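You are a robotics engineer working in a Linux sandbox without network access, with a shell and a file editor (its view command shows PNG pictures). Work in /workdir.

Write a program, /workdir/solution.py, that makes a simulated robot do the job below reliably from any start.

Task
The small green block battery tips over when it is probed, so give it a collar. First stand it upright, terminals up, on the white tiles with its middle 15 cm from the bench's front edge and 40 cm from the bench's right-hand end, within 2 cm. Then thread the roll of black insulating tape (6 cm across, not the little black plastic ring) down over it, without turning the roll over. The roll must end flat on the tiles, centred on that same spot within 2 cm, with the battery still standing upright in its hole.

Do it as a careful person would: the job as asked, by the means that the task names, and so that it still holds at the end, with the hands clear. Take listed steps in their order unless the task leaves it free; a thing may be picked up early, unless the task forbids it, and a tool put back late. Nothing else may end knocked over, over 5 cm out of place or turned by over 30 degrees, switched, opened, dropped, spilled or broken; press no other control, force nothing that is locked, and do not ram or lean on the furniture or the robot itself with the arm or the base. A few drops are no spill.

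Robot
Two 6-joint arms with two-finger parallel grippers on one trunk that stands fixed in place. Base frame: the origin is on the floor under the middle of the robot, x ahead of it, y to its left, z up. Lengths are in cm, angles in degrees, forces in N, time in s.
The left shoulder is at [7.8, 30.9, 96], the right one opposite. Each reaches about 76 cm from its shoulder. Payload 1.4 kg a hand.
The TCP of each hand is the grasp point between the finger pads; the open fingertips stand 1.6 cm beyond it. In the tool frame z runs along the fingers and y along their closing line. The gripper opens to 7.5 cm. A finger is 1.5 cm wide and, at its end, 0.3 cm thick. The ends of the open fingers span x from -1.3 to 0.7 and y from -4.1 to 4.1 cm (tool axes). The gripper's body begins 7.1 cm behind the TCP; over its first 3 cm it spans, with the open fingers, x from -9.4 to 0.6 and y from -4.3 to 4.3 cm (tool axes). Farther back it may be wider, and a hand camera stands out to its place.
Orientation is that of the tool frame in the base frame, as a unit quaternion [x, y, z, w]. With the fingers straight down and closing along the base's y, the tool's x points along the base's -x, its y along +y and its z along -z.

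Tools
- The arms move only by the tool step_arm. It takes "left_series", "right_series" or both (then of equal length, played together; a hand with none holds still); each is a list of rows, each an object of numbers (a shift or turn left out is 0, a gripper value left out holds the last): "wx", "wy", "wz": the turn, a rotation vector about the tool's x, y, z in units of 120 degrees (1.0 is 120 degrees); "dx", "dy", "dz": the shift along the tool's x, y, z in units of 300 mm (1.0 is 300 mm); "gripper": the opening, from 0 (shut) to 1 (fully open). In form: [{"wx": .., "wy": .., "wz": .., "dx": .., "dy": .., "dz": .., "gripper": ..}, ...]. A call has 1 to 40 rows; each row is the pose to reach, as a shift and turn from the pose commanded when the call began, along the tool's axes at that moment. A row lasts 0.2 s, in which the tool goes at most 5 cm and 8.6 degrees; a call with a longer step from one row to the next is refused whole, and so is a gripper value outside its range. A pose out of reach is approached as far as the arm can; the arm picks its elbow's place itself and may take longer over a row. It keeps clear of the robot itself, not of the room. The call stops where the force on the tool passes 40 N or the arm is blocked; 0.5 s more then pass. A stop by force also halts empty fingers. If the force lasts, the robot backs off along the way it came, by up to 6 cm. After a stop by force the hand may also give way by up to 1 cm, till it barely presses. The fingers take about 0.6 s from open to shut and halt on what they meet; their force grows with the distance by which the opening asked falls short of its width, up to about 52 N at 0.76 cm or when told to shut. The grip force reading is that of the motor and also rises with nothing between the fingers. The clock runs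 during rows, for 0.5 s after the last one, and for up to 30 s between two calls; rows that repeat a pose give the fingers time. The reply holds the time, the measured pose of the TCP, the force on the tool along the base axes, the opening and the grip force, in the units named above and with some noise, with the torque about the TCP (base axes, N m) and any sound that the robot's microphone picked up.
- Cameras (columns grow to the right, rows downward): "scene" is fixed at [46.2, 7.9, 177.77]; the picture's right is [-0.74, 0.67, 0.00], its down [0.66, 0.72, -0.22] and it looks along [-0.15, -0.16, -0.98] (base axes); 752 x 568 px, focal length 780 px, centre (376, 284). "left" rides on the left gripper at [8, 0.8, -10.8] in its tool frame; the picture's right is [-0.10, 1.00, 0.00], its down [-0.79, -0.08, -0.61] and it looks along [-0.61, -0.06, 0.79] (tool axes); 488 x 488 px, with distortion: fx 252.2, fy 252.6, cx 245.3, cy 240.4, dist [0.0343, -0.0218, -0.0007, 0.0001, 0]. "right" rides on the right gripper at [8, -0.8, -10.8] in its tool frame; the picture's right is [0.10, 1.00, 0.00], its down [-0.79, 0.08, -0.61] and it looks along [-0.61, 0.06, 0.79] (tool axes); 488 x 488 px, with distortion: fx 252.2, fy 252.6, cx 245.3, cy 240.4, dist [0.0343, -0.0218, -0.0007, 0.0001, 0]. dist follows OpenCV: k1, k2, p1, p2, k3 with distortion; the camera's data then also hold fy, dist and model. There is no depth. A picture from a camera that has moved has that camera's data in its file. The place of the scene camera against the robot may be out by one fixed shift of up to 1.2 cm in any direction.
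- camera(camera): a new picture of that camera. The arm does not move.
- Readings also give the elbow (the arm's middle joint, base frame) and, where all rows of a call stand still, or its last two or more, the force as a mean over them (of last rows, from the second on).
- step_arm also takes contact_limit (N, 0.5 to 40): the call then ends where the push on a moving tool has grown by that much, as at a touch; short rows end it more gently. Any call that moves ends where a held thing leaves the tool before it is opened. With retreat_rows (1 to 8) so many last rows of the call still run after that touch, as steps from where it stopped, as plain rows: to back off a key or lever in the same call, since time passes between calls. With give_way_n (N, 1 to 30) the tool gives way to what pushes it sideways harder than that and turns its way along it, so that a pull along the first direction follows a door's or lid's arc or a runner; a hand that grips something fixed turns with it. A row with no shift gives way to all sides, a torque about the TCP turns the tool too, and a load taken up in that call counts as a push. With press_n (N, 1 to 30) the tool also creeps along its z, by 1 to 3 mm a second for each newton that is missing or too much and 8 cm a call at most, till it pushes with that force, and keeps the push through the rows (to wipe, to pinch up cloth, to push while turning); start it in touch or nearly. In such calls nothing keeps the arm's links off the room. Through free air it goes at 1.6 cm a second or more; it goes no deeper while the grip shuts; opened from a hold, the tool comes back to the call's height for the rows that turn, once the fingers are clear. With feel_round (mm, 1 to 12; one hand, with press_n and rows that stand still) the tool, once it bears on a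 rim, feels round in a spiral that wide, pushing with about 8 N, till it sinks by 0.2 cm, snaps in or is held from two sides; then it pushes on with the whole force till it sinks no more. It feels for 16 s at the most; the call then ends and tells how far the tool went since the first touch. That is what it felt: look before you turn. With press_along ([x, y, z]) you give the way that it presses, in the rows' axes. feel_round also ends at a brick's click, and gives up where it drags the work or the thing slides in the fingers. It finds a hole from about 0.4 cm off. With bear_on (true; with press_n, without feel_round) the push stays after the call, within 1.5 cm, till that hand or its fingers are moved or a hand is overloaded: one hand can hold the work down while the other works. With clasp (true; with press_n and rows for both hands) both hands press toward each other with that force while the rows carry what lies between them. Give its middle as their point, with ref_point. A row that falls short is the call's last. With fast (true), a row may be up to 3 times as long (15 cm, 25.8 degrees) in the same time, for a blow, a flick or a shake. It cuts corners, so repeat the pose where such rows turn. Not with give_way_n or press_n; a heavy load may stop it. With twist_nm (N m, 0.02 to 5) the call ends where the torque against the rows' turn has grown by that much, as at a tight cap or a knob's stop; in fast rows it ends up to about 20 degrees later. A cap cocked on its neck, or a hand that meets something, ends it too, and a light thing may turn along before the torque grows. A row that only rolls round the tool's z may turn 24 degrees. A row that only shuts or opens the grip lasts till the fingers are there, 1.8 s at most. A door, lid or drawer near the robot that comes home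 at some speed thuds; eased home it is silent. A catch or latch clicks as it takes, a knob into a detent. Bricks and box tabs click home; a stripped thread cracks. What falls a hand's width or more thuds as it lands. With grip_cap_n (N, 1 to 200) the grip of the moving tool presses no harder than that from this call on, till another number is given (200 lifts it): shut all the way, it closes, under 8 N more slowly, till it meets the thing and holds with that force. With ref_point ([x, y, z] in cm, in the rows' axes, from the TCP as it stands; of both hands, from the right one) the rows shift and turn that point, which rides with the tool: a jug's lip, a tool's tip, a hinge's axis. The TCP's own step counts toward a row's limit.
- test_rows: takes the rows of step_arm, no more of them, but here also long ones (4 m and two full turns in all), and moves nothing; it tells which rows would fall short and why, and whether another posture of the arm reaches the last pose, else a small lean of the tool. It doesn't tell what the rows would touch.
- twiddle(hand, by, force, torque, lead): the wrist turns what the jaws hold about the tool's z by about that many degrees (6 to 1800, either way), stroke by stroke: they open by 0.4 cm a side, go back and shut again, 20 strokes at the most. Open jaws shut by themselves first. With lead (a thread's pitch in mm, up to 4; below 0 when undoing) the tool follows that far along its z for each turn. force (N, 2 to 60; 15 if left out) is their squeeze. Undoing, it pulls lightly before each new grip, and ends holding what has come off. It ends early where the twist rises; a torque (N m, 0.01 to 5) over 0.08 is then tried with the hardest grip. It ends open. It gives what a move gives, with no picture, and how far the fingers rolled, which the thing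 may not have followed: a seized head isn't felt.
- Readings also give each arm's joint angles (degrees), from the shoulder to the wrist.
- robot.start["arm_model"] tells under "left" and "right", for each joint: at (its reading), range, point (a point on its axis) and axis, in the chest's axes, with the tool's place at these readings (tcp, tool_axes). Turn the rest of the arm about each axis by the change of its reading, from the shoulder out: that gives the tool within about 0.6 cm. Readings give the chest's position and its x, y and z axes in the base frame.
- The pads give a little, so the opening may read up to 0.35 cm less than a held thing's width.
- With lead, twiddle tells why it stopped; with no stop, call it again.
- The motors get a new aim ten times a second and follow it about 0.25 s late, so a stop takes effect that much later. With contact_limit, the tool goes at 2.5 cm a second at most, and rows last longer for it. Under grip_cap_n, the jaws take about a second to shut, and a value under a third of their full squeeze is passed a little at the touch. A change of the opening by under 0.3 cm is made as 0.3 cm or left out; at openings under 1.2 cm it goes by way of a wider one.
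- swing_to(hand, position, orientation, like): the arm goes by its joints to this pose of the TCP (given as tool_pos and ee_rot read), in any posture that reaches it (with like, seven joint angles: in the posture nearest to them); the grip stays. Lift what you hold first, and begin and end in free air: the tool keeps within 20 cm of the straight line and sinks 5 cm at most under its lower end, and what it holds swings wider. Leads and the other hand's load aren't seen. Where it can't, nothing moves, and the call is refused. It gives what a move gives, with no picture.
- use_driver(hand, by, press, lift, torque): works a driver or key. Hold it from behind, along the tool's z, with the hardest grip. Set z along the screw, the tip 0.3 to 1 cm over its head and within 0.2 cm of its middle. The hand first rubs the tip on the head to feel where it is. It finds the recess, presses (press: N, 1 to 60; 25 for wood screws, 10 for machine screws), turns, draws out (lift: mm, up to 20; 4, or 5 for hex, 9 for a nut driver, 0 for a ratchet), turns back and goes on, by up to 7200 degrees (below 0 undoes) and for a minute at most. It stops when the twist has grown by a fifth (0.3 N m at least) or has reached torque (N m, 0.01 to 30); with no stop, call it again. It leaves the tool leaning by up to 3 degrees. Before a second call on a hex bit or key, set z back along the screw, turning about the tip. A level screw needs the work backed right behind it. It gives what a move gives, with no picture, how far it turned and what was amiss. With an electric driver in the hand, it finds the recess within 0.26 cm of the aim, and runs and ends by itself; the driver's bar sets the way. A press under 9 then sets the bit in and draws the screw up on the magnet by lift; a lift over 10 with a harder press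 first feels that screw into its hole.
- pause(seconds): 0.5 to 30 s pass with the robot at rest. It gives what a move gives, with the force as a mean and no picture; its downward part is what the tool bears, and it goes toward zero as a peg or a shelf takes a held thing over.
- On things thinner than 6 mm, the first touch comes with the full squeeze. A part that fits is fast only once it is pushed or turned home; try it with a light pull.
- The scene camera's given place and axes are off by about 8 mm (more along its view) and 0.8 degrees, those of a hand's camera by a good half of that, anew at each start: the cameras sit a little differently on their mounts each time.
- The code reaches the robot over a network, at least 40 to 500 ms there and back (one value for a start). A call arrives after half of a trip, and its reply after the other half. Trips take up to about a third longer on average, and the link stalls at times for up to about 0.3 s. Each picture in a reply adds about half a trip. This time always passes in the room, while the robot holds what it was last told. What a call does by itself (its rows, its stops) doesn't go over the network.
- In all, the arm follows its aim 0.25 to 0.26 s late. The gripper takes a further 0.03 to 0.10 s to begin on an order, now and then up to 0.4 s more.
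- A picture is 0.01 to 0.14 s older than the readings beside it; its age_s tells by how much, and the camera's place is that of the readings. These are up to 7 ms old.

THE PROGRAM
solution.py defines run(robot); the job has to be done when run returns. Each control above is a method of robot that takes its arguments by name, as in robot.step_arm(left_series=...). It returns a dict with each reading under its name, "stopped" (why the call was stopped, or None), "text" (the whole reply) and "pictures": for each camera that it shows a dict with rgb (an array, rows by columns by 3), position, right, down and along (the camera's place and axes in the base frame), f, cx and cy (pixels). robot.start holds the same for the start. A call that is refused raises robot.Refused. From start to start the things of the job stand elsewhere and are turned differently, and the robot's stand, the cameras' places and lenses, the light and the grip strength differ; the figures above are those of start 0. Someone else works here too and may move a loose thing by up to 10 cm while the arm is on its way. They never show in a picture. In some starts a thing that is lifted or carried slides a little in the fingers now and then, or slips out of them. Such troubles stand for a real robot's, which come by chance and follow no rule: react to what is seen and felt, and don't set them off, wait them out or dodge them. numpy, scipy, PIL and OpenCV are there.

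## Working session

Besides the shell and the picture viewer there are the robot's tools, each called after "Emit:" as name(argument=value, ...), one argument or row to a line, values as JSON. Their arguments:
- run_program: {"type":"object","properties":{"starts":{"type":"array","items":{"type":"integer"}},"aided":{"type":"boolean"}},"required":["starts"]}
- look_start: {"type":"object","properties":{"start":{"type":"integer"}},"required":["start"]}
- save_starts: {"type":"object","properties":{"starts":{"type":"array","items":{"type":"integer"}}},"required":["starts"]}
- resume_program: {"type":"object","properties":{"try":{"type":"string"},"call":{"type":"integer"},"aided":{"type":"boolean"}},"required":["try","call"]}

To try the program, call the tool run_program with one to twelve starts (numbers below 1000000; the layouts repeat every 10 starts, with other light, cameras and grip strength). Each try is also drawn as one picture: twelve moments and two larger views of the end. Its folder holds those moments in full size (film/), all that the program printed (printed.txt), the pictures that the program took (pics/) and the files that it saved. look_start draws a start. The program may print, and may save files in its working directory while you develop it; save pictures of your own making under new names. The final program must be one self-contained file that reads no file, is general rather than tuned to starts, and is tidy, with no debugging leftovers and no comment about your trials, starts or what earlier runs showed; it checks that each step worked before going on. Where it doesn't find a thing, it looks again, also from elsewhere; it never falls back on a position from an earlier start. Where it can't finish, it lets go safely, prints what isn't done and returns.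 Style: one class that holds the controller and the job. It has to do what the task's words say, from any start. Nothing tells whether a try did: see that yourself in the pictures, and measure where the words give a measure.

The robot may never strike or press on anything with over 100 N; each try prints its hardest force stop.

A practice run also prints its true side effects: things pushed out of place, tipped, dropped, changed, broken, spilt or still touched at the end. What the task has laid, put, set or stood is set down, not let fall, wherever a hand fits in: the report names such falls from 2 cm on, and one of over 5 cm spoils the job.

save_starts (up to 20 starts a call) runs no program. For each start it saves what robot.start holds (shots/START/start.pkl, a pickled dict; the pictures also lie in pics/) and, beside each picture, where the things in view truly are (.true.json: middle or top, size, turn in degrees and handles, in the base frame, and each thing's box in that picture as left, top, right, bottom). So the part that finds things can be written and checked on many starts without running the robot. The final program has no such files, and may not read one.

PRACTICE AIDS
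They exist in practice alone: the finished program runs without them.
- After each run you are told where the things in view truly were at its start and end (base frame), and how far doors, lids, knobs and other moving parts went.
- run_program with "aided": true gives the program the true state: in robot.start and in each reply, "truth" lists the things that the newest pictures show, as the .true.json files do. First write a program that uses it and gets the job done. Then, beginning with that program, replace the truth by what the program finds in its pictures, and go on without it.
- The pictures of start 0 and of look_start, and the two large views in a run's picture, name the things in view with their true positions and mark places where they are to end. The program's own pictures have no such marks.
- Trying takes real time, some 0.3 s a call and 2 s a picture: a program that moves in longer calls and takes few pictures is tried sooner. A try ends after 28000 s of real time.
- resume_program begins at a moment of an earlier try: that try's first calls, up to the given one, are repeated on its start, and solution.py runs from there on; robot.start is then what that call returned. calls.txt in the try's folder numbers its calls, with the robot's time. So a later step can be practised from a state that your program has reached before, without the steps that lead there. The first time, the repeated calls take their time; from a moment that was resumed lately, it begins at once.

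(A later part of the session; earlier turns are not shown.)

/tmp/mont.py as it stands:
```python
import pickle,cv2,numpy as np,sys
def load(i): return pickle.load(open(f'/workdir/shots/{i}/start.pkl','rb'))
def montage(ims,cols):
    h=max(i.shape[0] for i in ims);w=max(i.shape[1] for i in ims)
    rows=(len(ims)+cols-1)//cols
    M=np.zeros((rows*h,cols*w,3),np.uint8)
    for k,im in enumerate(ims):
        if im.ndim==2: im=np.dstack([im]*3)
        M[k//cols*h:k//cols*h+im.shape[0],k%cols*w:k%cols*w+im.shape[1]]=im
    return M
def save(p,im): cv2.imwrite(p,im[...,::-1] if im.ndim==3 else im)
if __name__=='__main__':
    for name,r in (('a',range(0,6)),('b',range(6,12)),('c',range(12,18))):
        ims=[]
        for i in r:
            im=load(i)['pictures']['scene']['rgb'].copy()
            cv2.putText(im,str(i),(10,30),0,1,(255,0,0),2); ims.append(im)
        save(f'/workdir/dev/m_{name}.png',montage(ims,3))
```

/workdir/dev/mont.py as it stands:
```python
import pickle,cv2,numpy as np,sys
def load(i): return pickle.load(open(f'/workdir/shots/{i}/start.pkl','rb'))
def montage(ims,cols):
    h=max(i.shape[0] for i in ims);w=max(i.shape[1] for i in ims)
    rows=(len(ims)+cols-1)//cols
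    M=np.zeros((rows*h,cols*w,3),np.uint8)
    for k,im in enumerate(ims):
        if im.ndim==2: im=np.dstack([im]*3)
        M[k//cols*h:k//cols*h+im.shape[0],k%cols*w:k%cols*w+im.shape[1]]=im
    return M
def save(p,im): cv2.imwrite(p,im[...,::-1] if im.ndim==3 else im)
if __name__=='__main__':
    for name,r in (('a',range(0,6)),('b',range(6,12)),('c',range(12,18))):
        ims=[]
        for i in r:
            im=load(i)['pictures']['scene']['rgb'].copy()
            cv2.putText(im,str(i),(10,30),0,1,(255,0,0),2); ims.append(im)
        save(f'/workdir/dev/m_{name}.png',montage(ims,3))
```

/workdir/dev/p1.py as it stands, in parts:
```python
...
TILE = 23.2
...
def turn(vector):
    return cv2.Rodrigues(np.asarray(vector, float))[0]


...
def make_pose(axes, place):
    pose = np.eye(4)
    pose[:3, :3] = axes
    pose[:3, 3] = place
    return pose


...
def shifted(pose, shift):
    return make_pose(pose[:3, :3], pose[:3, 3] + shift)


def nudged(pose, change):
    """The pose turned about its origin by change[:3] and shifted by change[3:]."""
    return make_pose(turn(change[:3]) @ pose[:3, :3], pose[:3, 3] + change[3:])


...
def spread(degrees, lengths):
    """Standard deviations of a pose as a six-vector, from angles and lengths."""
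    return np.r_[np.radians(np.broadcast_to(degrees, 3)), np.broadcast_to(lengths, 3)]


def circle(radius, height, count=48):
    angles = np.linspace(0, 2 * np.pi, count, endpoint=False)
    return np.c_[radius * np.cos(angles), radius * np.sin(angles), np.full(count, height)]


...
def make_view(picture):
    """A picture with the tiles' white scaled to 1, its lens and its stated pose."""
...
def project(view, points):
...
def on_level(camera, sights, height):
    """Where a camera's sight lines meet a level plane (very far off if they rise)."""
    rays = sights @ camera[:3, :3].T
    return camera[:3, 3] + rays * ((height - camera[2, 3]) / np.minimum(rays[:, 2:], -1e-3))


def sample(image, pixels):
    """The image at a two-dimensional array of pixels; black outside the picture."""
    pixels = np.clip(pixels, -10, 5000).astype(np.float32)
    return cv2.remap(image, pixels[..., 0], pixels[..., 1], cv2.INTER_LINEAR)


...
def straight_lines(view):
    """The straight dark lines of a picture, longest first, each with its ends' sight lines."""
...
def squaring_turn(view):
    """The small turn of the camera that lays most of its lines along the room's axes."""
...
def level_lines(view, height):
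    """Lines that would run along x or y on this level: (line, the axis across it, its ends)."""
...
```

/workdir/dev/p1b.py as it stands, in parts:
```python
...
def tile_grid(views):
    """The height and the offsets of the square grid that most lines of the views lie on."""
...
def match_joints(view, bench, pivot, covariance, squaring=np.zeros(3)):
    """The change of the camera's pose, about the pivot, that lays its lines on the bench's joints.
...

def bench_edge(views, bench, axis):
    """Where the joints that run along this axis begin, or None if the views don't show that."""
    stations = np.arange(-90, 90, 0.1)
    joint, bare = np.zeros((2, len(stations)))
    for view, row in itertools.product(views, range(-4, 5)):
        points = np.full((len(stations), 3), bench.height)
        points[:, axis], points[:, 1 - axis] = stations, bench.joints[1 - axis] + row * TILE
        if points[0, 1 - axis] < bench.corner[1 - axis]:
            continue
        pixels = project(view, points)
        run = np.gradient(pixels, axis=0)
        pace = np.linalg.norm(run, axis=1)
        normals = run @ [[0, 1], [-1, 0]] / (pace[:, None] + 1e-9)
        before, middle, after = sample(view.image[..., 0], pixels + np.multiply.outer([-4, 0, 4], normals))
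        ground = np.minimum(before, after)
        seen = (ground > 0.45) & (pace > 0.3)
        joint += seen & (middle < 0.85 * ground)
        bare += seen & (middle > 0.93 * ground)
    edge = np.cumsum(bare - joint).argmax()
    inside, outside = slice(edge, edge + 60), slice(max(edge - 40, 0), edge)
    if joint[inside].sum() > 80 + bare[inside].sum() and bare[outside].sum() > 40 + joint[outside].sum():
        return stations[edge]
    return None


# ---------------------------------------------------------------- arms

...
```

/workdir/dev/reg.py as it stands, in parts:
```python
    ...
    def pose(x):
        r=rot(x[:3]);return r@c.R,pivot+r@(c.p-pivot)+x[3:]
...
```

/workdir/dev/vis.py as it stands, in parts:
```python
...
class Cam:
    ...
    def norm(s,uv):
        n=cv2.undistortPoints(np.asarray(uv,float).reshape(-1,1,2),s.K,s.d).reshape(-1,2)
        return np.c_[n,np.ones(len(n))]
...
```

Emit:
run_program(
  starts=[0,1,2,3,4,5,6,7,8,9],
  aided=true,
)

```text
start 0: the program ran to its end; ended at 7 s after 9 calls; force stops 0; side effects: none; picture: runs/005_start0/film.png
truly, at the start (base frame, cm): green block battery middle [45.4, 1.9, 82.0], turned 59.0 degrees; tiled bench top [83.8, 35.5, 79.6], turned -90.0 degrees; insulating tape middle [43.2, -19.6, 80.5], turned -95.0 degrees; black plastic ring middle [56.6, 7.4, 80.0], turned -90.0 degrees; black test lead middle [68.8, -20.8, 79.9]
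truly, at the end (base frame, cm): green block battery middle [45.4, 1.9, 82.0], turned 59.0 degrees; tiled bench top [83.8, 35.5, 79.6], turned -90.0 degrees; insulating tape middle [43.2, -19.6, 80.5], turned -95.0 degrees; black plastic ring middle [56.6, 7.4, 80.0], turned -90.0 degrees; black test probe middle [68.3, 10.1, 80.2], turned 91.0 degrees; red test probe middle [71.9, 8.6, 80.2], turned 87.0 degrees; black test lead middle [68.8, -20.8, 79.9]
truly, parts that move: multimeter range dial turns from -120 (shut) to 80 (open) degrees: 0 at the start, 0 to 0 on the way, 0 at the end
right (38, -40) [ 39.02 -40.32  97.  ] -17.3428059679584 0 8.554746953321855
right (47, -10) [ 44.06 -11.43 100.  ] 26.020142553694853 10 3.6382625458802416
left (47, 22) [ 43.79  22.63 100.  ] -11.030101832011717 10 10.642519145870082
left (45, 2) [ 39.09   6.24 100.  ] -35.673673138023446 20 23.750442238018557

start 1: the program ran to its end; ended at 8 s after 9 calls; force stops 0; side effects: none; picture: runs/005_start1/film.png
truly, at the start (base frame, cm): green block battery middle [43.3, 22.8, 82.0], turned -79.0 degrees; insulating tape middle [56.6, 4.9, 80.5], turned 99.0 degrees; black plastic ring middle [51.6, 29.6, 80.0], turned -90.0 degrees; black test probe middle [63.3, 5.1, 80.2], turned 91.0 degrees; red test probe middle [66.9, 3.6, 80.2], turned 87.0 degrees
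truly, at the end (base frame, cm): green block battery middle [43.3, 22.8, 82.0], turned -79.0 degrees; tiled bench top [78.8, 30.5, 79.6], turned -90.0 degrees; insulating tape middle [56.6, 4.9, 80.5], turned 99.0 degrees; black test probe middle [63.3, 5.1, 80.2], turned 91.0 degrees; black plastic ring middle [51.6, 29.6, 80.0], turned -90.0 degrees; red test probe middle [66.9, 3.6, 80.2], turned 87.0 degrees; black test lead middle [63.8, -25.8, 79.9]; blue test lead middle [66.5, -26.3, 79.9]
truly, parts that move: multimeter range dial turns from -120 (shut) to 80 (open) degrees: 0 at the start, 0 to 0 on the way, 0 at the end; multimeter zero knob turns from -90 (shut) to 90 (open) degrees: -60 at the start, -60 to -60 on the way, -60 at the end
right (38, -40) [ 39.02 -40.32  97.  ] -17.3428059679584 0 8.536606866337834
right (47, -10) [ 44.06 -11.43 100.  ] 26.020142553694853 10 3.6123760040120256
left (47, 22) [ 43.79  22.63 100.  ] -11.030101832011717 10 10.612617932941882
left (45, 2) [ 39.09   6.24 100.  ] -35.673673138023446 20 23.727709488151913

start 2: the program ran to its end; ended at 8 s after 9 calls; force stops 0; side effects: none; picture: runs/005_start2/film.png
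truly, at the start (base frame, cm): green block battery middle [40.5, 6.6, 82.0], turned -177.0 degrees; insulating tape middle [34.3, -8.2, 80.5], turned -59.0 degrees; black plastic ring middle [40.4, 12.0, 80.0], turned -90.0 degrees; black test probe middle [58.3, 0.1, 80.2], turned 91.0 degrees; red test probe middle [61.9, -1.4, 80.2], turned 87.0 degrees; black test lead middle [58.8, -30.8, 79.9]; blue test lead middle [61.5, -31.3, 79.9]
truly, at the end (base frame, cm): green block battery middle [40.5, 6.6, 82.0], turned -177.0 degrees; tiled bench top [73.8, 25.5, 79.6], turned -90.0 degrees; insulating tape middle [34.3, -8.2, 80.5], turned -59.0 degrees; black plastic ring middle [40.4, 12.0, 80.0], turned -90.0 degrees; black test probe middle [58.3, 0.1, 80.2], turned 91.0 degrees; red test probe middle [61.9, -1.4, 80.2], turned 87.0 degrees; black test lead middle [58.8, -30.8, 79.9]; blue test lead middle [61.5, -31.3, 79.9]
truly, parts that move: multimeter range dial turns from -120 (shut) to 80 (open) degrees: 0 at the start, 0 to 0 on the way, 0 at the end; multimeter zero knob turns from -90 (shut) to 90 (open) degrees: -60 at the start, -60 to -60 on the way, -60 at the end
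right (38, -40) [ 39.02 -40.32  97.  ] -17.38153834749711 0 8.523309671007445
right (47, -10) [ 44.06 -11.43 100.  ] 25.975262514578738 10 3.617929305705268
left (47, 22) [ 43.79  22.63 100.  ] -11.065229595414362 10 10.608687087105546
left (45, 2) [ 39.09   6.25 100.  ] -35.688831686944745 20 23.719301957827845

start 3: the program ran to its end; ended at 7 s after 9 calls; force stops 0; side effects: none; picture: runs/005_start3/film.png
truly, at the start (base frame, cm): green block battery middle [42.6, 25.2, 82.0], turned -49.0 degrees; tiled bench top [83.8, 35.5, 79.6], turned -90.0 degrees; insulating tape middle [53.0, -13.5, 80.5], turned 96.0 degrees; black plastic ring middle [49.8, 22.0, 80.0], turned -90.0 degrees
truly, at the end (base frame, cm): green block battery middle [42.6, 25.2, 82.0], turned -49.0 degrees; tiled bench top [83.8, 35.5, 79.6], turned -90.0 degrees; insulating tape middle [53.0, -13.5, 80.5], turned 96.0 degrees; black plastic ring middle [49.8, 22.0, 80.0], turned -90.0 degrees; black test probe middle [68.3, 10.1, 80.2], turned 91.0 degrees; red test probe middle [71.9, 8.6, 80.2], turned 87.0 degrees; black test lead middle [68.8, -20.8, 79.9]
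right (38, -40) [ 39.02 -40.32  97.  ] -17.332619371921655 0 8.529536062713237
right (47, -10) [ 44.06 -11.43 100.  ] 26.009126040444848 10 3.589174375009632
left (47, 22) [ 43.79  22.62 100.  ] -11.024854436525258 10 10.63628697993369
left (45, 2) [ 39.09   6.24 100.  ] -35.65975471240139 20 23.749694761967213

start 4: the program ran to its end; ended at 7 s after 9 calls; force stops 0; side effects: none; picture: runs/005_start4/film.png
truly, at the start (base frame, cm): green block battery middle [51.9, 15.5, 82.0], turned -53.0 degrees; tiled bench top [83.8, 25.5, 79.6], turned -90.0 degrees; insulating tape middle [46.6, -4.1, 80.5], turned -75.0 degrees; black plastic ring middle [56.6, 22.6, 80.0], turned -90.0 degrees
truly, at the end (base frame, cm): green block battery middle [51.9, 15.5, 82.0], turned -53.0 degrees; tiled bench top [83.8, 25.5, 79.6], turned -90.0 degrees; insulating tape middle [46.6, -4.1, 80.5], turned -75.0 degrees; black plastic ring middle [56.6, 22.6, 80.0], turned -90.0 degrees; black test probe middle [68.3, 0.1, 80.2], turned 91.0 degrees; red test probe middle [71.9, -1.4, 80.2], turned 87.0 degrees
truly, parts that move: multimeter range dial turns from -120 (shut) to 80 (open) degrees: 0 at the start, 0 to 0 on the way, 0 at the end
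right (38, -40) [ 39.02 -40.32  97.  ] -17.35402463626132 0 8.551722121439104
right (47, -10) [ 44.06 -11.43 100.  ] 26.003345844511443 10 3.6495425187593056
left (47, 22) [ 43.79  22.63 100.  ] -11.040940180323732 10 10.642916156389404
left (45, 2) [ 39.09   6.24 100.  ] -35.67640822186198 20 23.757329971423456

start 5: the program ran to its end; ended at 6 s after 9 calls; force stops 0; side effects: none; picture: runs/005_start5/film.png
truly, at the start (base frame, cm): green block battery middle [51.4, 10.5, 82.0], turned -84.0 degrees; insulating tape middle [45.2, 6.8, 80.5], turned 72.0 degrees; black plastic ring middle [51.6, 30.3, 80.0], turned -90.0 degrees; black test probe middle [63.3, 0.1, 80.2], turned 91.0 degrees; red test probe middle [66.9, -1.4, 80.2], turned 87.0 degrees; black test lead middle [63.8, -30.8, 79.9]
truly, at the end (base frame, cm): green block battery middle [51.4, 10.5, 82.0], turned -84.0 degrees; tiled bench top [78.8, 25.5, 79.6], turned -90.0 degrees; insulating tape middle [45.2, 6.8, 80.5], turned 72.0 degrees; black test probe middle [63.3, 0.1, 80.2], turned 91.0 degrees; black plastic ring middle [51.6, 30.3, 80.0], turned -90.0 degrees; red test probe middle [66.9, -1.4, 80.2], turned 87.0 degrees; black test lead middle [63.8, -30.8, 79.9]; blue test lead middle [66.5, -31.3, 79.9]
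truly, parts that move: multimeter range dial turns from -120 (shut) to 80 (open) degrees: 0 at the start, 0 to 0 on the way, 0 at the end; multimeter zero knob turns from -90 (shut) to 90 (open) degrees: -60 at the start, -60 to -60 on the way, -60 at the end
right (38, -40) [ 39.02 -40.32  97.  ] -17.343835459474246 0 8.560691027450602
right (47, -10) [ 44.06 -11.43 100.  ] 25.99233705819793 10 3.6414319816087386
left (47, 22) [ 43.79  22.63 100.  ] -11.035689166647394 10 10.642786028849931
left (45, 2) [ 39.09   6.24 100.  ] -35.66249291515602 20 23.764846842343115

start 6: the program ran to its end; ended at 8 s after 9 calls; force stops 0; side effects: none; picture: runs/005_start6/film.png
truly, at the start (base frame, cm): green block battery middle [45.4, 27.3, 82.0], turned -85.0 degrees; insulating tape middle [41.7, 9.0, 80.5], turned 104.0 degrees; black plastic ring middle [51.6, 31.7, 80.0], turned -90.0 degrees; black test probe middle [63.3, 5.1, 80.2], turned 91.0 degrees
truly, at the end (base frame, cm): green block battery middle [45.4, 27.3, 82.0], turned -85.0 degrees; tiled bench top [78.8, 30.5, 79.6], turned -90.0 degrees; insulating tape middle [41.7, 9.0, 80.5], turned 104.0 degrees; black test probe middle [63.3, 5.1, 80.2], turned 91.0 degrees; black plastic ring middle [51.6, 31.7, 80.0], turned -90.0 degrees; red test probe middle [66.9, 3.6, 80.2], turned 87.0 degrees; black test lead middle [63.8, -25.8, 79.9]; blue test lead middle [66.5, -26.3, 79.9]
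truly, parts that move: multimeter zero knob turns from -90 (shut) to 90 (open) degrees: -60 at the start, -60 to -60 on the way, -60 at the end; multimeter range dial turns from -120 (shut) to 80 (open) degrees: 0 at the start, 0 to 0 on the way, 0 at the end
right (38, -40) [ 39.02 -40.32  97.  ] -17.35402463626132 0 8.541728738113962
right (47, -10) [ 44.06 -11.43 100.  ] 26.003345844511443 10 3.6177691908813445
left (47, 22) [ 43.79  22.63 100.  ] -11.040940180323732 10 10.613919313438563
left (45, 2) [ 39.09   6.24 100.  ] -35.67640822186198 20 23.728651768053012

start 7: the program ran to its end; ended at 9 s after 9 calls; force stops 0; side effects: none; picture: runs/005_start7/film.png
truly, at the start (base frame, cm): green block battery middle [56.0, 4.5, 82.0], turned 17.0 degrees; tiled bench top [78.8, 35.5, 79.6], turned -90.0 degrees; insulating tape middle [54.6, -11.6, 80.5], turned 153.0 degrees; black plastic ring middle [51.6, 16.0, 80.0], turned -90.0 degrees; black test lead middle [63.8, -20.8, 79.9]; black test probe middle [63.3, 10.1, 80.2], turned 91.0 degrees; blue test lead middle [66.5, -21.3, 79.9]; red test probe middle [66.9, 8.6, 80.2], turned 87.0 degrees
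truly, at the end (base frame, cm): green block battery middle [56.0, 4.5, 82.0], turned 17.0 degrees; insulating tape middle [54.6, -11.6, 80.5], turned 153.0 degrees; black plastic ring middle [51.6, 16.0, 80.0], turned -90.0 degrees; black test probe middle [63.3, 10.1, 80.2], turned 91.0 degrees; red test probe middle [66.9, 8.6, 80.2], turned 87.0 degrees; black test lead middle [63.8, -20.8, 79.9]; blue test lead middle [66.5, -21.3, 79.9]
truly, parts that move: multimeter range dial turns from -120 (shut) to 80 (open) degrees: 0 at the start, 0 to 0 on the way, 0 at the end; multimeter zero knob turns from -90 (shut) to 90 (open) degrees: -60 at the start, -60 to -60 on the way, -60 at the end
right (38, -40) [ 39.02 -40.32  97.  ] -17.408058968080855 0 8.554917429081028
right (47, -10) [ 44.06 -11.43 100.  ] 25.974973281145914 10 3.69218407478887
left (47, 22) [ 43.79  22.63 100.  ] -11.083957240472415 10 10.64292029185287
left (45, 2) [ 39.09   6.25 100.  ] -35.71244408008465 20 23.741210441450328

start 8: the program ran to its end; ended at 7 s after 9 calls; force stops 0; side effects: none; picture: runs/005_start8/film.png
truly, at the start (base frame, cm): green block battery middle [32.9, 2.8, 82.0], turned -7.0 degrees; tiled bench top [73.8, 30.5, 79.6], turned -90.0 degrees; insulating tape middle [39.6, -11.1, 80.5], turned 120.0 degrees; black plastic ring middle [51.4, 17.0, 80.0], turned -90.0 degrees; black test lead middle [58.8, -25.8, 79.9]; black test probe middle [58.3, 5.1, 80.2], turned 91.0 degrees; blue test lead middle [61.5, -26.3, 79.9]; red test probe middle [61.9, 3.6, 80.2], turned 87.0 degrees
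truly, at the end (base frame, cm): green block battery middle [32.9, 2.8, 82.0], turned -7.0 degrees; insulating tape middle [39.6, -11.1, 80.5], turned 120.0 degrees; black plastic ring middle [51.4, 17.0, 80.0], turned -90.0 degrees; black test probe middle [58.3, 5.1, 80.2], turned 91.0 degrees; red test probe middle [61.9, 3.6, 80.2], turned 87.0 degrees; black test lead middle [58.8, -25.8, 79.9]; blue test lead middle [61.5, -26.3, 79.9]
truly, parts that move: multimeter range dial turns from -120 (shut) to 80 (open) degrees: 0 at the start, 0 to 0 on the way, 0 at the end; multimeter zero knob turns from -90 (shut) to 90 (open) degrees: -60 at the start, -60 to -60 on the way, -60 at the end
right (38, -40) [ 39.02 -40.32  97.  ] -17.386642760195606 0 8.568646733778127
right (47, -10) [ 44.06 -11.43 100.  ] 25.980764600270284 10 3.7056113872790295
left (47, 22) [ 43.79  22.63 100.  ] -11.067861801116752 10 10.635353972022086
left (45, 2) [ 39.09   6.25 100.  ] -35.695792105306865 20 23.73998964590649

start 9: the program ran to its end; ended at 7 s after 9 calls; force stops 0; side effects: none; picture: runs/005_start9/film.png
truly, at the start (base frame, cm): green block battery middle [45.2, 32.5, 82.0], turned 127.0 degrees; insulating tape middle [44.2, 9.0, 80.5], turned 102.0 degrees; black plastic ring middle [51.6, 36.5, 80.0], turned -90.0 degrees; black test probe middle [63.3, 10.1, 80.2], turned 91.0 degrees
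truly, at the end (base frame, cm): green block battery middle [45.2, 32.5, 82.0], turned 127.0 degrees; insulating tape middle [44.2, 9.0, 80.5], turned 102.0 degrees; black test probe middle [63.3, 10.1, 80.2], turned 91.0 degrees; red test probe middle [66.9, 8.6, 80.2], turned 87.0 degrees; black test lead middle [63.8, -20.8, 79.9]; blue test lead middle [66.5, -21.3, 79.9]
truly, parts that move: multimeter range dial turns from -120 (shut) to 80 (open) degrees: 0 at the start, 0 to 0 on the way, 0 at the end; multimeter zero knob turns from -90 (shut) to 90 (open) degrees: -60 at the start, -60 to -60 on the way, -60 at the end
right (38, -40) [ 39.02 -40.32  97.  ] -17.35402463626132 0 8.538455949206114
right (47, -10) [ 44.06 -11.43 100.  ] 26.003345844511443 10 3.625974476782436
left (47, 22) [ 43.79  22.63 100.  ] -11.040940180323732 10 10.61011557427884
left (45, 2) [ 39.09   6.24 100.  ] -35.67640822186198 20 23.726886278525793
```

```bash
cd /workdir/dev; cat p1.py p1b.py > lib.py; cat > t9.py <<'E'
from lib import *
import pickle,time,sys
from mont import *
np.set_printoptions(precision=2,suppress=True,linewidth=220)
BX=[83.8,78.8,73.8,83.8,83.8,78.8,78.8,78.8,73.8,78.8];BY=[35.5,30.5,25.5,35.5,25.5,25.5,30.5,35.5,30.5,35.5]
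ims=[]
for s in range(10):
    L=pickle.load(open(f'/workdir/runs/005_start{s}/log.pkl','rb'))
    t0=time.time();views=[]
    for n,k,r in L[:8]:
        if n!='camera': st=r
        for h,p in r['pictures'].items():
            v=make_view(p);v.lines=straight_lines(v);v.pivot=np.array(st[h+'_tool_pos']) if h!='scene' else v.pose[:3,3];v.h=h
            v.sq=squaring_turn(v);v.pose=shifted(make_pose(turn(v.sq),[0,0,0])@shifted(v.stated,-v.pivot),v.pivot)
            views.append(v)
    ims+=[cv2.resize(L[i][2]['pictures'][h]['rgb'],(300,300),interpolation=cv2.INTER_AREA) for i,h in ((2,'right'),(4,'right'),(7,'left'))]
    t1=time.time();b=tile_grid(views);t2=time.time()
    o=np.array([BX[s]-83.8,BY[s]-35.5])
    g=np.array([43.28,-36.08])+o;dg=(b.joints-g+TILE/2)%TILE-TILE/2
    print(s,'h',b.height,'grid err',dg,end=' ')
    for rnd in range(2):
        ns=[]
        for v in views:
            v.pose=v.stated
            ch,C,n=match_joints(v,b,v.pivot,np.diag(spread(3 if v.h!='scene' else 1,1.2)**2),v.sq)
            v.pose=shifted(nudged(np.eye(4),ch)@shifted(v.stated,-v.pivot),v.pivot);v.n=n;ns.append(n);v.ch=ch
        e=[bench_edge([v for v in views if v.n>=4],b,a) for a in (0,1)]
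        print(ns,[None if x is None else round(x-dg[a]-o[a],2) for a,x in enumerate(e)],end=' ')
        for a in (0,1):
            if e[a] is not None:b.corner[a]=e[a]
    print('t %.1f %.1f %.1f'%(t1-t0,t2-t1,time.time()-t2))
    if len(sys.argv)>1:
        for v in views: print('   ',v.h[0],np.degrees(v.sq),np.degrees(v.ch[:3]),v.ch[3:])
save('m_a.png',montage(ims,6))
E
python t9.py
```

```text
0 h 80.0 grid err [-0.18  0.08] [4, 4, 4, 4, 6, 5] [np.float64(43.18), np.float64(31.32)] [0, 0, 5, 0, 2, 2] [None, None] t 1.1 0.3 0.2
1 h 80.0 grid err [-0.38  0.48] [6, 4, 6, 4, 5, 5] [np.float64(39.88), np.float64(-38.98)] [6, 4, 6, 4, 5, 5] [np.float64(39.88), np.float64(-38.98)] t 1.1 0.2 0.3
2 h 79.0 grid err [0.02 0.18] [3, 5, 5, 4, 6, 3] [np.float64(39.98), np.float64(-38.98)] [3, 5, 5, 4, 6, 3] [np.float64(39.98), np.float64(-38.98)] t 1.0 0.2 0.2
3 h 79.25 grid err [ 0.02 -0.02] [5, 4, 5, 4, 6, 6] [np.float64(40.08), None] [6, 3, 6, 3, 6, 6] [np.float64(39.98), None] t 1.3 0.3 0.3
4 h 79.75 grid err [-0.18 -0.32] [7, 3, 5, 4, 6, 7] [np.float64(39.88), np.float64(-38.98)] [7, 6, 4, 4, 6, 7] [np.float64(39.88), np.float64(-38.98)] t 1.1 0.2 0.3
5 h 79.5 grid err [ 0.22 -0.02] [5, 6, 3, 4, 6, 5] [np.float64(39.88), np.float64(-37.18)] [5, 5, 6, 4, 6, 5] [np.float64(39.88), np.float64(-38.98)] t 1.0 0.2 0.3
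6 h 80.0 grid err [ 0.22 -0.32] [6, 4, 3, 4, 6, 5] [np.float64(39.88), np.float64(-38.88)] [6, 4, 4, 4, 6, 5] [np.float64(39.88), np.float64(-38.88)] t 1.0 0.2 0.3
7 h 79.25 grid err [0.52 0.08] [3, 3, 4, 3, 5, 5] [np.float64(39.98), None] [3, 5, 4, 3, 5, 5] [np.float64(39.88), np.float64(-37.18)] t 1.2 0.2 0.3
8 h 79.5 grid err [ 0.22 -0.12] [4, 5, 6, 4, 5, 6] [np.float64(39.98), np.float64(-38.98)] [4, 5, 6, 4, 5, 6] [np.float64(39.98), np.float64(-38.98)] t 1.1 0.2 0.3
9 h 79.25 grid err [0.12 0.18] [6, 3, 7, 3, 5, 5] [np.float64(39.98), None] [6, 4, 7, 3, 5, 5] [np.float64(39.88), np.float64(-37.18)] t 1.1 0.2 0.3
```

View /workdir/dev/m_a.png

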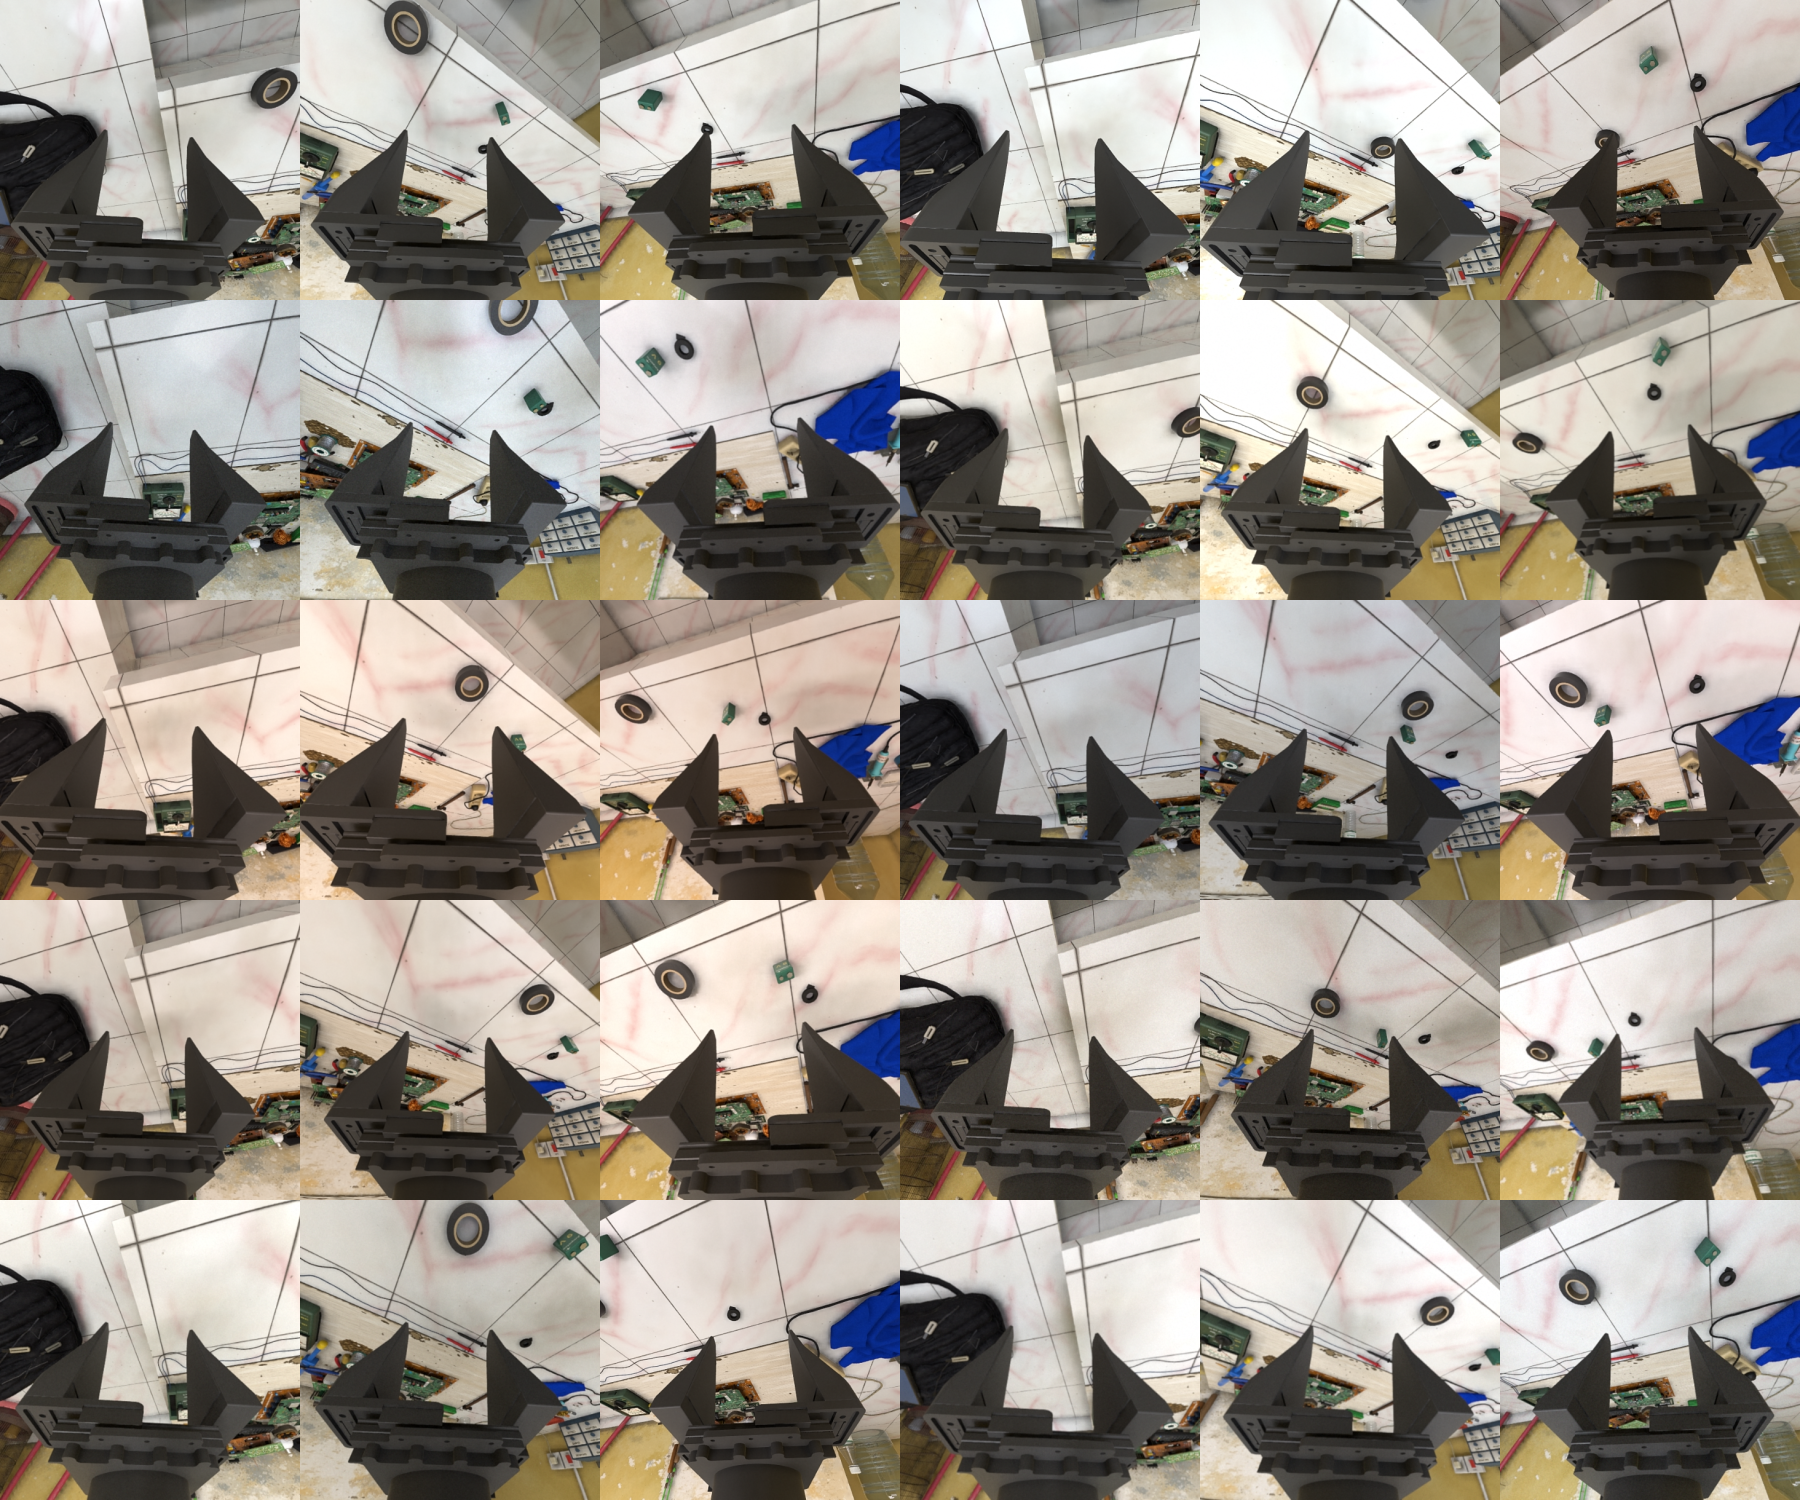

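```bash
cd /workdir/dev; python - <<'E'
s=open('p1b.py').read()
a=s.index('def bench_edge');b=s.index('# ---------------------------------------------------------------- arms')
s=s[:a]+'''def bench_edge(views, bench, axis):
    """Where the joints that run along this axis begin, or None if the views don't show that."""
    stations = np.arange(-90, 90, 0.1)
    joint, bare = np.zeros((2, len(stations)))
    for view, row in itertools.product(views, range(-3, 4)):
        points = np.full((len(stations), 3), bench.height)
        points[:, axis], points[:, 1 - axis] = stations, bench.joints[1 - axis] + row * TILE
        across = np.array([-0.7, -0.1, 0, 0.1, 0.7])[:, None, None] * np.eye(3)[1 - axis]
        pixels = project(view, points + across)
        shades = sample(view.image[..., 0], pixels)
        ground, middle = shades[[0, -1]].min(axis=0), shades[1:-1].min(axis=0)
        seen = (ground > 0.4) & (np.linalg.norm(pixels[-1] - pixels[0], axis=1) > 5)
        dark = seen & (middle < 0.85 * ground)
        if dark.sum() > 80:
            joint += dark
            bare += seen & (middle > 0.93 * ground)
    edge = np.cumsum(bare - joint).argmax()
    inside, outside = slice(edge, edge + 40), slice(max(edge - 40, 0), edge)
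    if joint[inside].sum() > 25 + 2 * bare[inside].sum() and bare[outside].sum() > 25 + 2 * joint[outside].sum():
        return stations[edge]
    return None


'''+s[b:]
open('p1b.py','w').write(s)
E
cat p1.py p1b.py > lib.py; sed -i 's/round(x-dg\[a\]-o\[a\],2)/float(round(x-dg[a]-o[a],2))/' t9.py; python t9.py 1 | awk 'NR%7==1 || (NR>49 && NR<57) || NR>63'
```

```text
0 h 80.0 grid err [-0.18  0.08] [4, 4, 4, 4, 6, 5] [None, None] [4, 4, 4, 4, 6, 5] [None, None] t 1.1 0.3 0.4
1 h 80.0 grid err [-0.38  0.48] [6, 4, 6, 4, 5, 5] [39.88, -39.08] [6, 4, 6, 4, 5, 5] [39.78, -39.08] t 1.1 0.2 0.3
2 h 79.0 grid err [0.02 0.18] [3, 5, 5, 4, 6, 3] [39.78, -39.08] [3, 5, 5, 4, 6, 3] [39.78, -39.08] t 1.0 0.2 0.2
3 h 79.25 grid err [ 0.02 -0.02] [5, 4, 5, 4, 6, 6] [39.88, -39.08] [6, 3, 6, 3, 6, 6] [39.78, -37.48] t 1.3 0.2 0.3
4 h 79.75 grid err [-0.18 -0.32] [7, 3, 5, 4, 6, 7] [39.78, -38.98] [7, 6, 4, 4, 6, 7] [39.78, -38.98] t 1.2 0.2 0.3
5 h 79.5 grid err [ 0.22 -0.02] [5, 6, 3, 4, 6, 5] [39.78, -38.98] [5, 5, 6, 4, 6, 5] [39.78, -38.98] t 1.0 0.2 0.3
6 h 80.0 grid err [ 0.22 -0.32] [6, 4, 3, 4, 6, 5] [39.88, -39.08] [6, 4, 4, 4, 6, 5] [39.78, -39.08] t 0.9 0.2 0.3
7 h 79.25 grid err [0.52 0.08] [3, 3, 4, 3, 5, 5] [39.78, None] [3, 5, 4, 3, 5, 5] [39.78, -39.08] t 1.2 0.2 0.3
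    s [-0.13  0.1  -0.24] [ 0.01 -0.01 -0.2 ] [ 0.96  1.97 -0.79]
    r [-0.09 -2.13 -2.71] [-0.14 -2.1  -2.74] [-0.04  0.14 -0.04]
    l [1.76 5.33 1.69] [1.65 5.38 1.63] [0.01 0.73 0.83]
    r [-0.97 -1.59 -2.82] [-0.98 -1.45 -2.83] [-0.   -0.23  0.16]
    r [ 0.39 -1.83 -2.56] [ 0.45 -1.79 -2.56] [-0.22  0.22 -0.01]
    l [-0.44  6.21  1.34] [-0.47  6.15  1.33] [-0.79  0.29  0.39]
8 h 79.5 grid err [ 0.22 -0.12] [4, 5, 6, 4, 5, 6] [39.78, -39.08] [4, 5, 6, 4, 5, 6] [39.78, -39.08] t 1.1 0.2 0.3
9 h 79.25 grid err [0.12 0.18] [6, 3, 7, 3, 5, 5] [39.88, -38.98] [6, 4, 7, 3, 5, 5] [39.78, -38.98] t 1.1 0.2 0.3
    s [ 0.65 -0.57  0.18] [ 0.61 -0.57  0.19] [0.14 0.01 1.42]
    r [-1.37 -2.4  -1.76] [-1.56 -2.36 -1.87] [ 0.3   0.22 -0.66]
    l [ 0.51 -0.27 -2.  ] [ 0.47 -0.36 -2.01] [ 0.12  0.6  -0.24]
    r [-1.76 -0.35 -2.04] [-1.89 -0.15 -2.07] [ 0.08 -0.23 -0.2 ]
    r [-1.31 -1.86 -1.97] [-1.3  -1.57 -1.98] [ 0.15  0.37 -0.37]
    l [ 0.94 -0.28 -1.95] [ 0.97 -0.31 -1.95] [ 0.17  0.53 -0.25]
```

```bash
cd /workdir/dev; cat > t10.py <<'E'
exec(open('t9.py').read().replace('for s in range(10)','for s in [int(sys.argv[1])]').replace("if len(sys.argv)>1","if 1").replace("save('m_a.png',montage(ims,6))",""))
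ims=[]
for v in views:
    im=np.clip(v.image*215,0,255).astype(np.uint8).copy()
    for axis in (0,1):
        for row in range(-3,4):
            P=np.full((400,3),b.height);P[:,axis]=np.linspace(25 if axis==0 else -60,90,400);P[:,1-axis]=b.joints[1-axis]+row*TILE
            if axis==1 and P[0,0]<25: continue
            for q in project(v,P)[::4]:
                if abs(q).max()<2000: cv2.circle(im,(int(q[0]),int(q[1])),1,(255,0,0),-1)
    for l in v.lines:
        e=cv2.projectPoints(l.ends,np.zeros(3),np.zeros(3),v.lens,v.dist)[0][:,0]
        for q in e: cv2.circle(im,(int(q[0]),int(q[1])),4,(0,0,255),1)
    ims.append(im[:488,:600])
save('m_a.png',montage(ims,3))
E
python t10.py 0
```

```text
0 h 80.0 grid err [-0.18  0.08] [4, 4, 4, 4, 6, 5] [None, None] [4, 4, 4, 4, 6, 5] [None, None] t 1.1 0.3 0.4
    s [0.64 0.56 0.23] [0.58 0.17 0.3 ] [4.21 0.2  1.08]
    r [-0.67  1.54  0.81] [0.28 1.56 0.77] [ 2.4  -0.3  -0.58]
    l [-0.05 -1.32  1.05] [-0.11 -1.19  1.03] [ 1.94 -2.2  -2.21]
    r [1.32 1.33 0.64] [1.28 3.05 0.65] [ 1.92  0.9  -3.88]
    r [-0.91  1.71  1.05] [-0.96  1.79  1.02] [-0.39  0.03 -0.13]
    l [-0.57 -0.9   0.79] [-0.62 -0.94  0.78] [ 0.11 -0.07  0.3 ]
```

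View /workdir/dev/m_a.png

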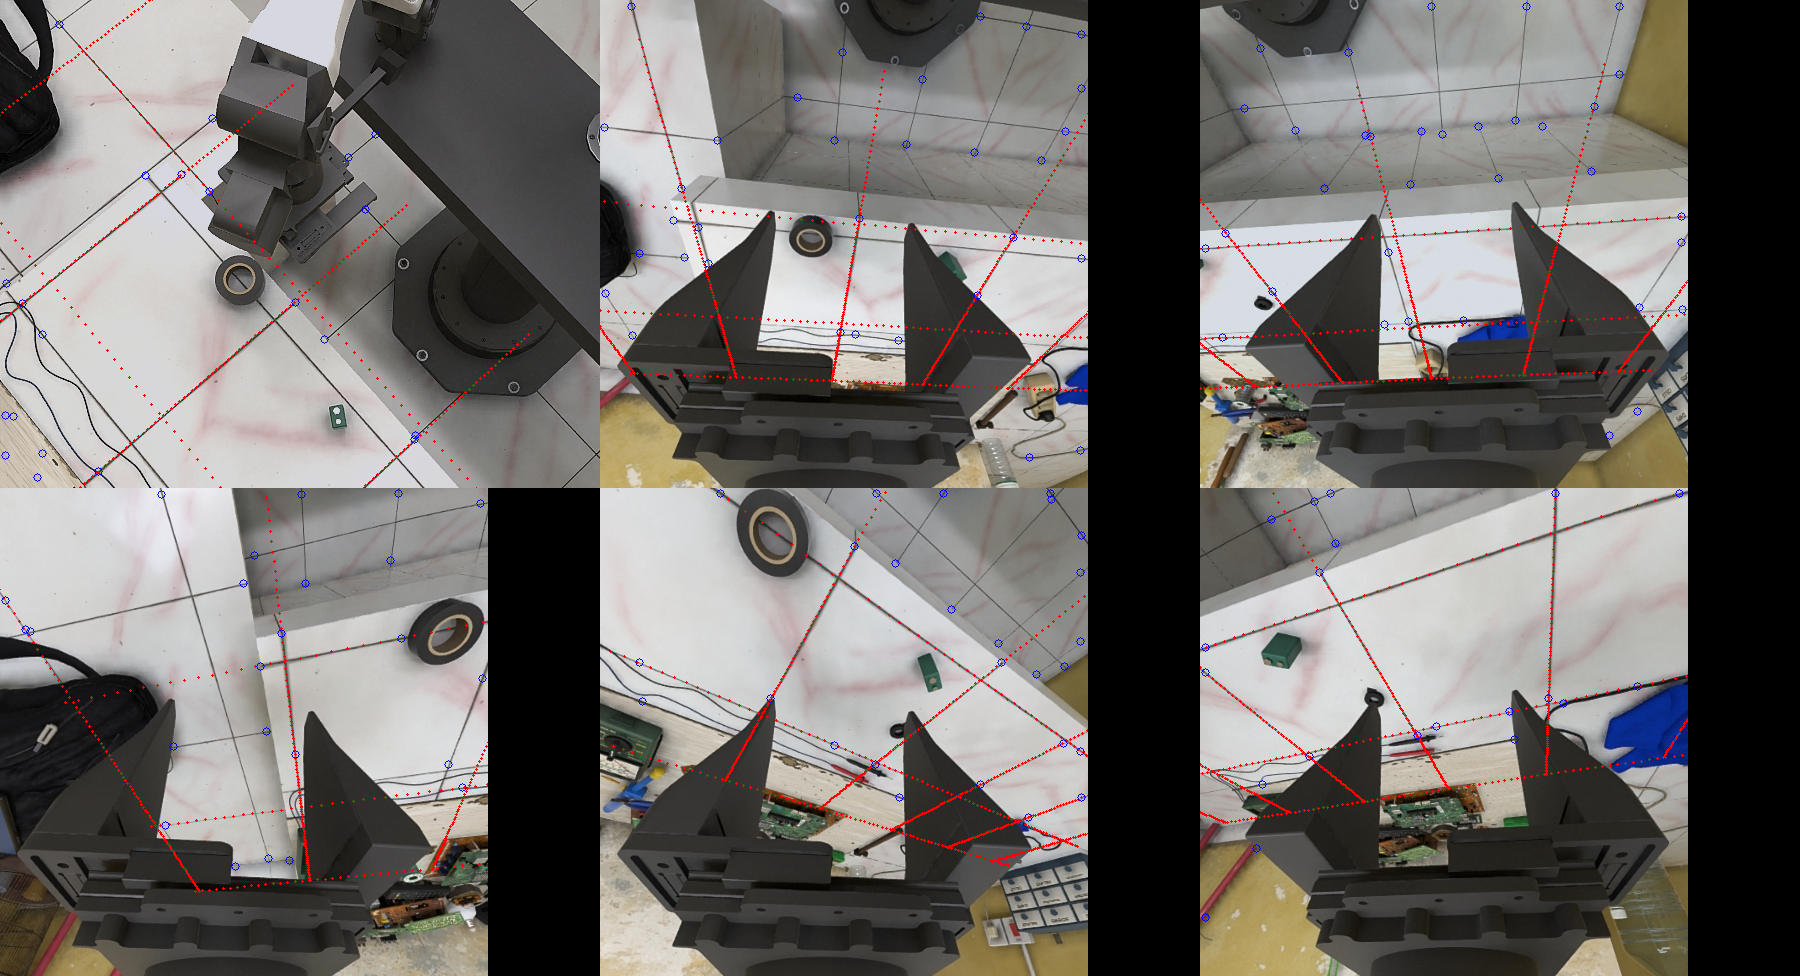

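```bash
cd /workdir/dev; cat > t11.py <<'E'
from lib import *
import pickle
np.set_printoptions(precision=2,suppress=True,linewidth=220)
BX=[83.8,78.8,73.8,83.8,83.8,78.8,78.8,78.8,73.8,78.8];BY=[35.5,30.5,25.5,35.5,25.5,25.5,30.5,35.5,30.5,35.5]
rows=[]
for s in range(10):
    L=pickle.load(open(f'/workdir/runs/005_start{s}/log.pkl','rb'))
    o=np.array([BX[s]-83.8,BY[s]-35.5]);b=SimpleNamespace(height=79.6,joints=np.array([43.28,-36.08])+o,corner=np.array([40,-39])+o)
    for n,k,r in L:
        if n!='camera': st=r
        for h,p in r['pictures'].items():
            v=make_view(p);v.lines=straight_lines(v);v.pivot=np.array(st[h+'_tool_pos']) if h!='scene' else v.pose[:3,3]
            sq=squaring_turn(v)
            ch,C,n=match_joints(v,b,v.pivot,np.diag(spread(3 if h!='scene' else 1,.7)**2),sq)
            v.pose=shifted(nudged(np.eye(4),ch)@shifted(v.stated,-v.pivot),v.pivot)
            for l,ax,e in level_lines(v,79.6):
                m=e.mean(0);on=(m[:2]>b.corner).all();miss=abs((e[:,ax]-b.joints[ax]+TILE/2)%TILE-TILE/2).max()
                mid=on_level(v.pose,l.ends.mean(0)[None],79.6)[0]
                px=project(v,np.array([mid,mid+np.eye(3)[ax]*.1,mid+np.eye(3)[1-ax]*.1]));d=px[2]-px[0];d/=np.linalg.norm(d);a=px[1]-px[0];sc=abs(a[0]*d[1]-a[1]*d[0])*10
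                rows.append((h=='scene',0 if not on else 1 if miss<.5 else 2,sc,l.strength,l.length))
r=np.array(rows,float)
for cam in (0,1):
  for kind in (0,1,2):
    for lo,hi in ((0,2),(2,4),(4,6),(6,8),(8,12),(12,99)):
        g=(r[:,0]==cam)&(r[:,1]==kind)&(r[:,2]>=lo)&(r[:,2]<hi)
        if g.sum(): print(cam,['floor','joint','other'][kind],lo,hi,g.sum(),np.percentile(r[g,3],[2,25,50,75,98]))
E
python t11.py
```

```text
0 floor 2 4 15 [0.04 0.05 0.06 0.07 0.1 ]
0 floor 4 6 17 [0.05 0.09 0.12 0.15 0.17]
0 floor 6 8 32 [0.04 0.08 0.12 0.17 0.23]
0 floor 8 12 154 [0.05 0.1  0.12 0.14 0.25]
0 floor 12 99 48 [0.13 0.15 0.18 0.25 0.32]
0 joint 0 2 7 [0.04 0.04 0.04 0.07 0.08]
0 joint 2 4 46 [0.07 0.1  0.11 0.14 0.51]
0 joint 4 6 90 [0.11 0.16 0.18 0.21 0.74]
0 joint 6 8 59 [0.18 0.23 0.25 0.27 0.33]
0 joint 8 12 76 [0.23 0.29 0.31 0.35 0.41]
0 joint 12 99 9 [0.35 0.37 0.4  0.42 0.43]
0 other 0 2 3 [0.08 0.09 0.11 0.3  0.48]
0 other 2 4 57 [0.06 0.31 0.38 0.47 0.73]
0 other 4 6 10 [0.23 0.39 0.49 0.59 0.8 ]
1 floor 4 6 2 [0.29 0.31 0.32 0.33 0.35]
1 floor 6 8 31 [0.16 0.19 0.28 0.4  0.46]
1 floor 8 12 27 [0.04 0.25 0.32 0.44 0.59]
1 joint 6 8 26 [0.22 0.27 0.3  0.48 0.66]
1 joint 8 12 27 [0.32 0.4  0.52 0.54 0.58]
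1 other 6 8 7 [0.04 0.1  0.3  0.4  0.5 ]
1 other 8 12 17 [0.04 0.05 0.05 0.32 1.06]
```

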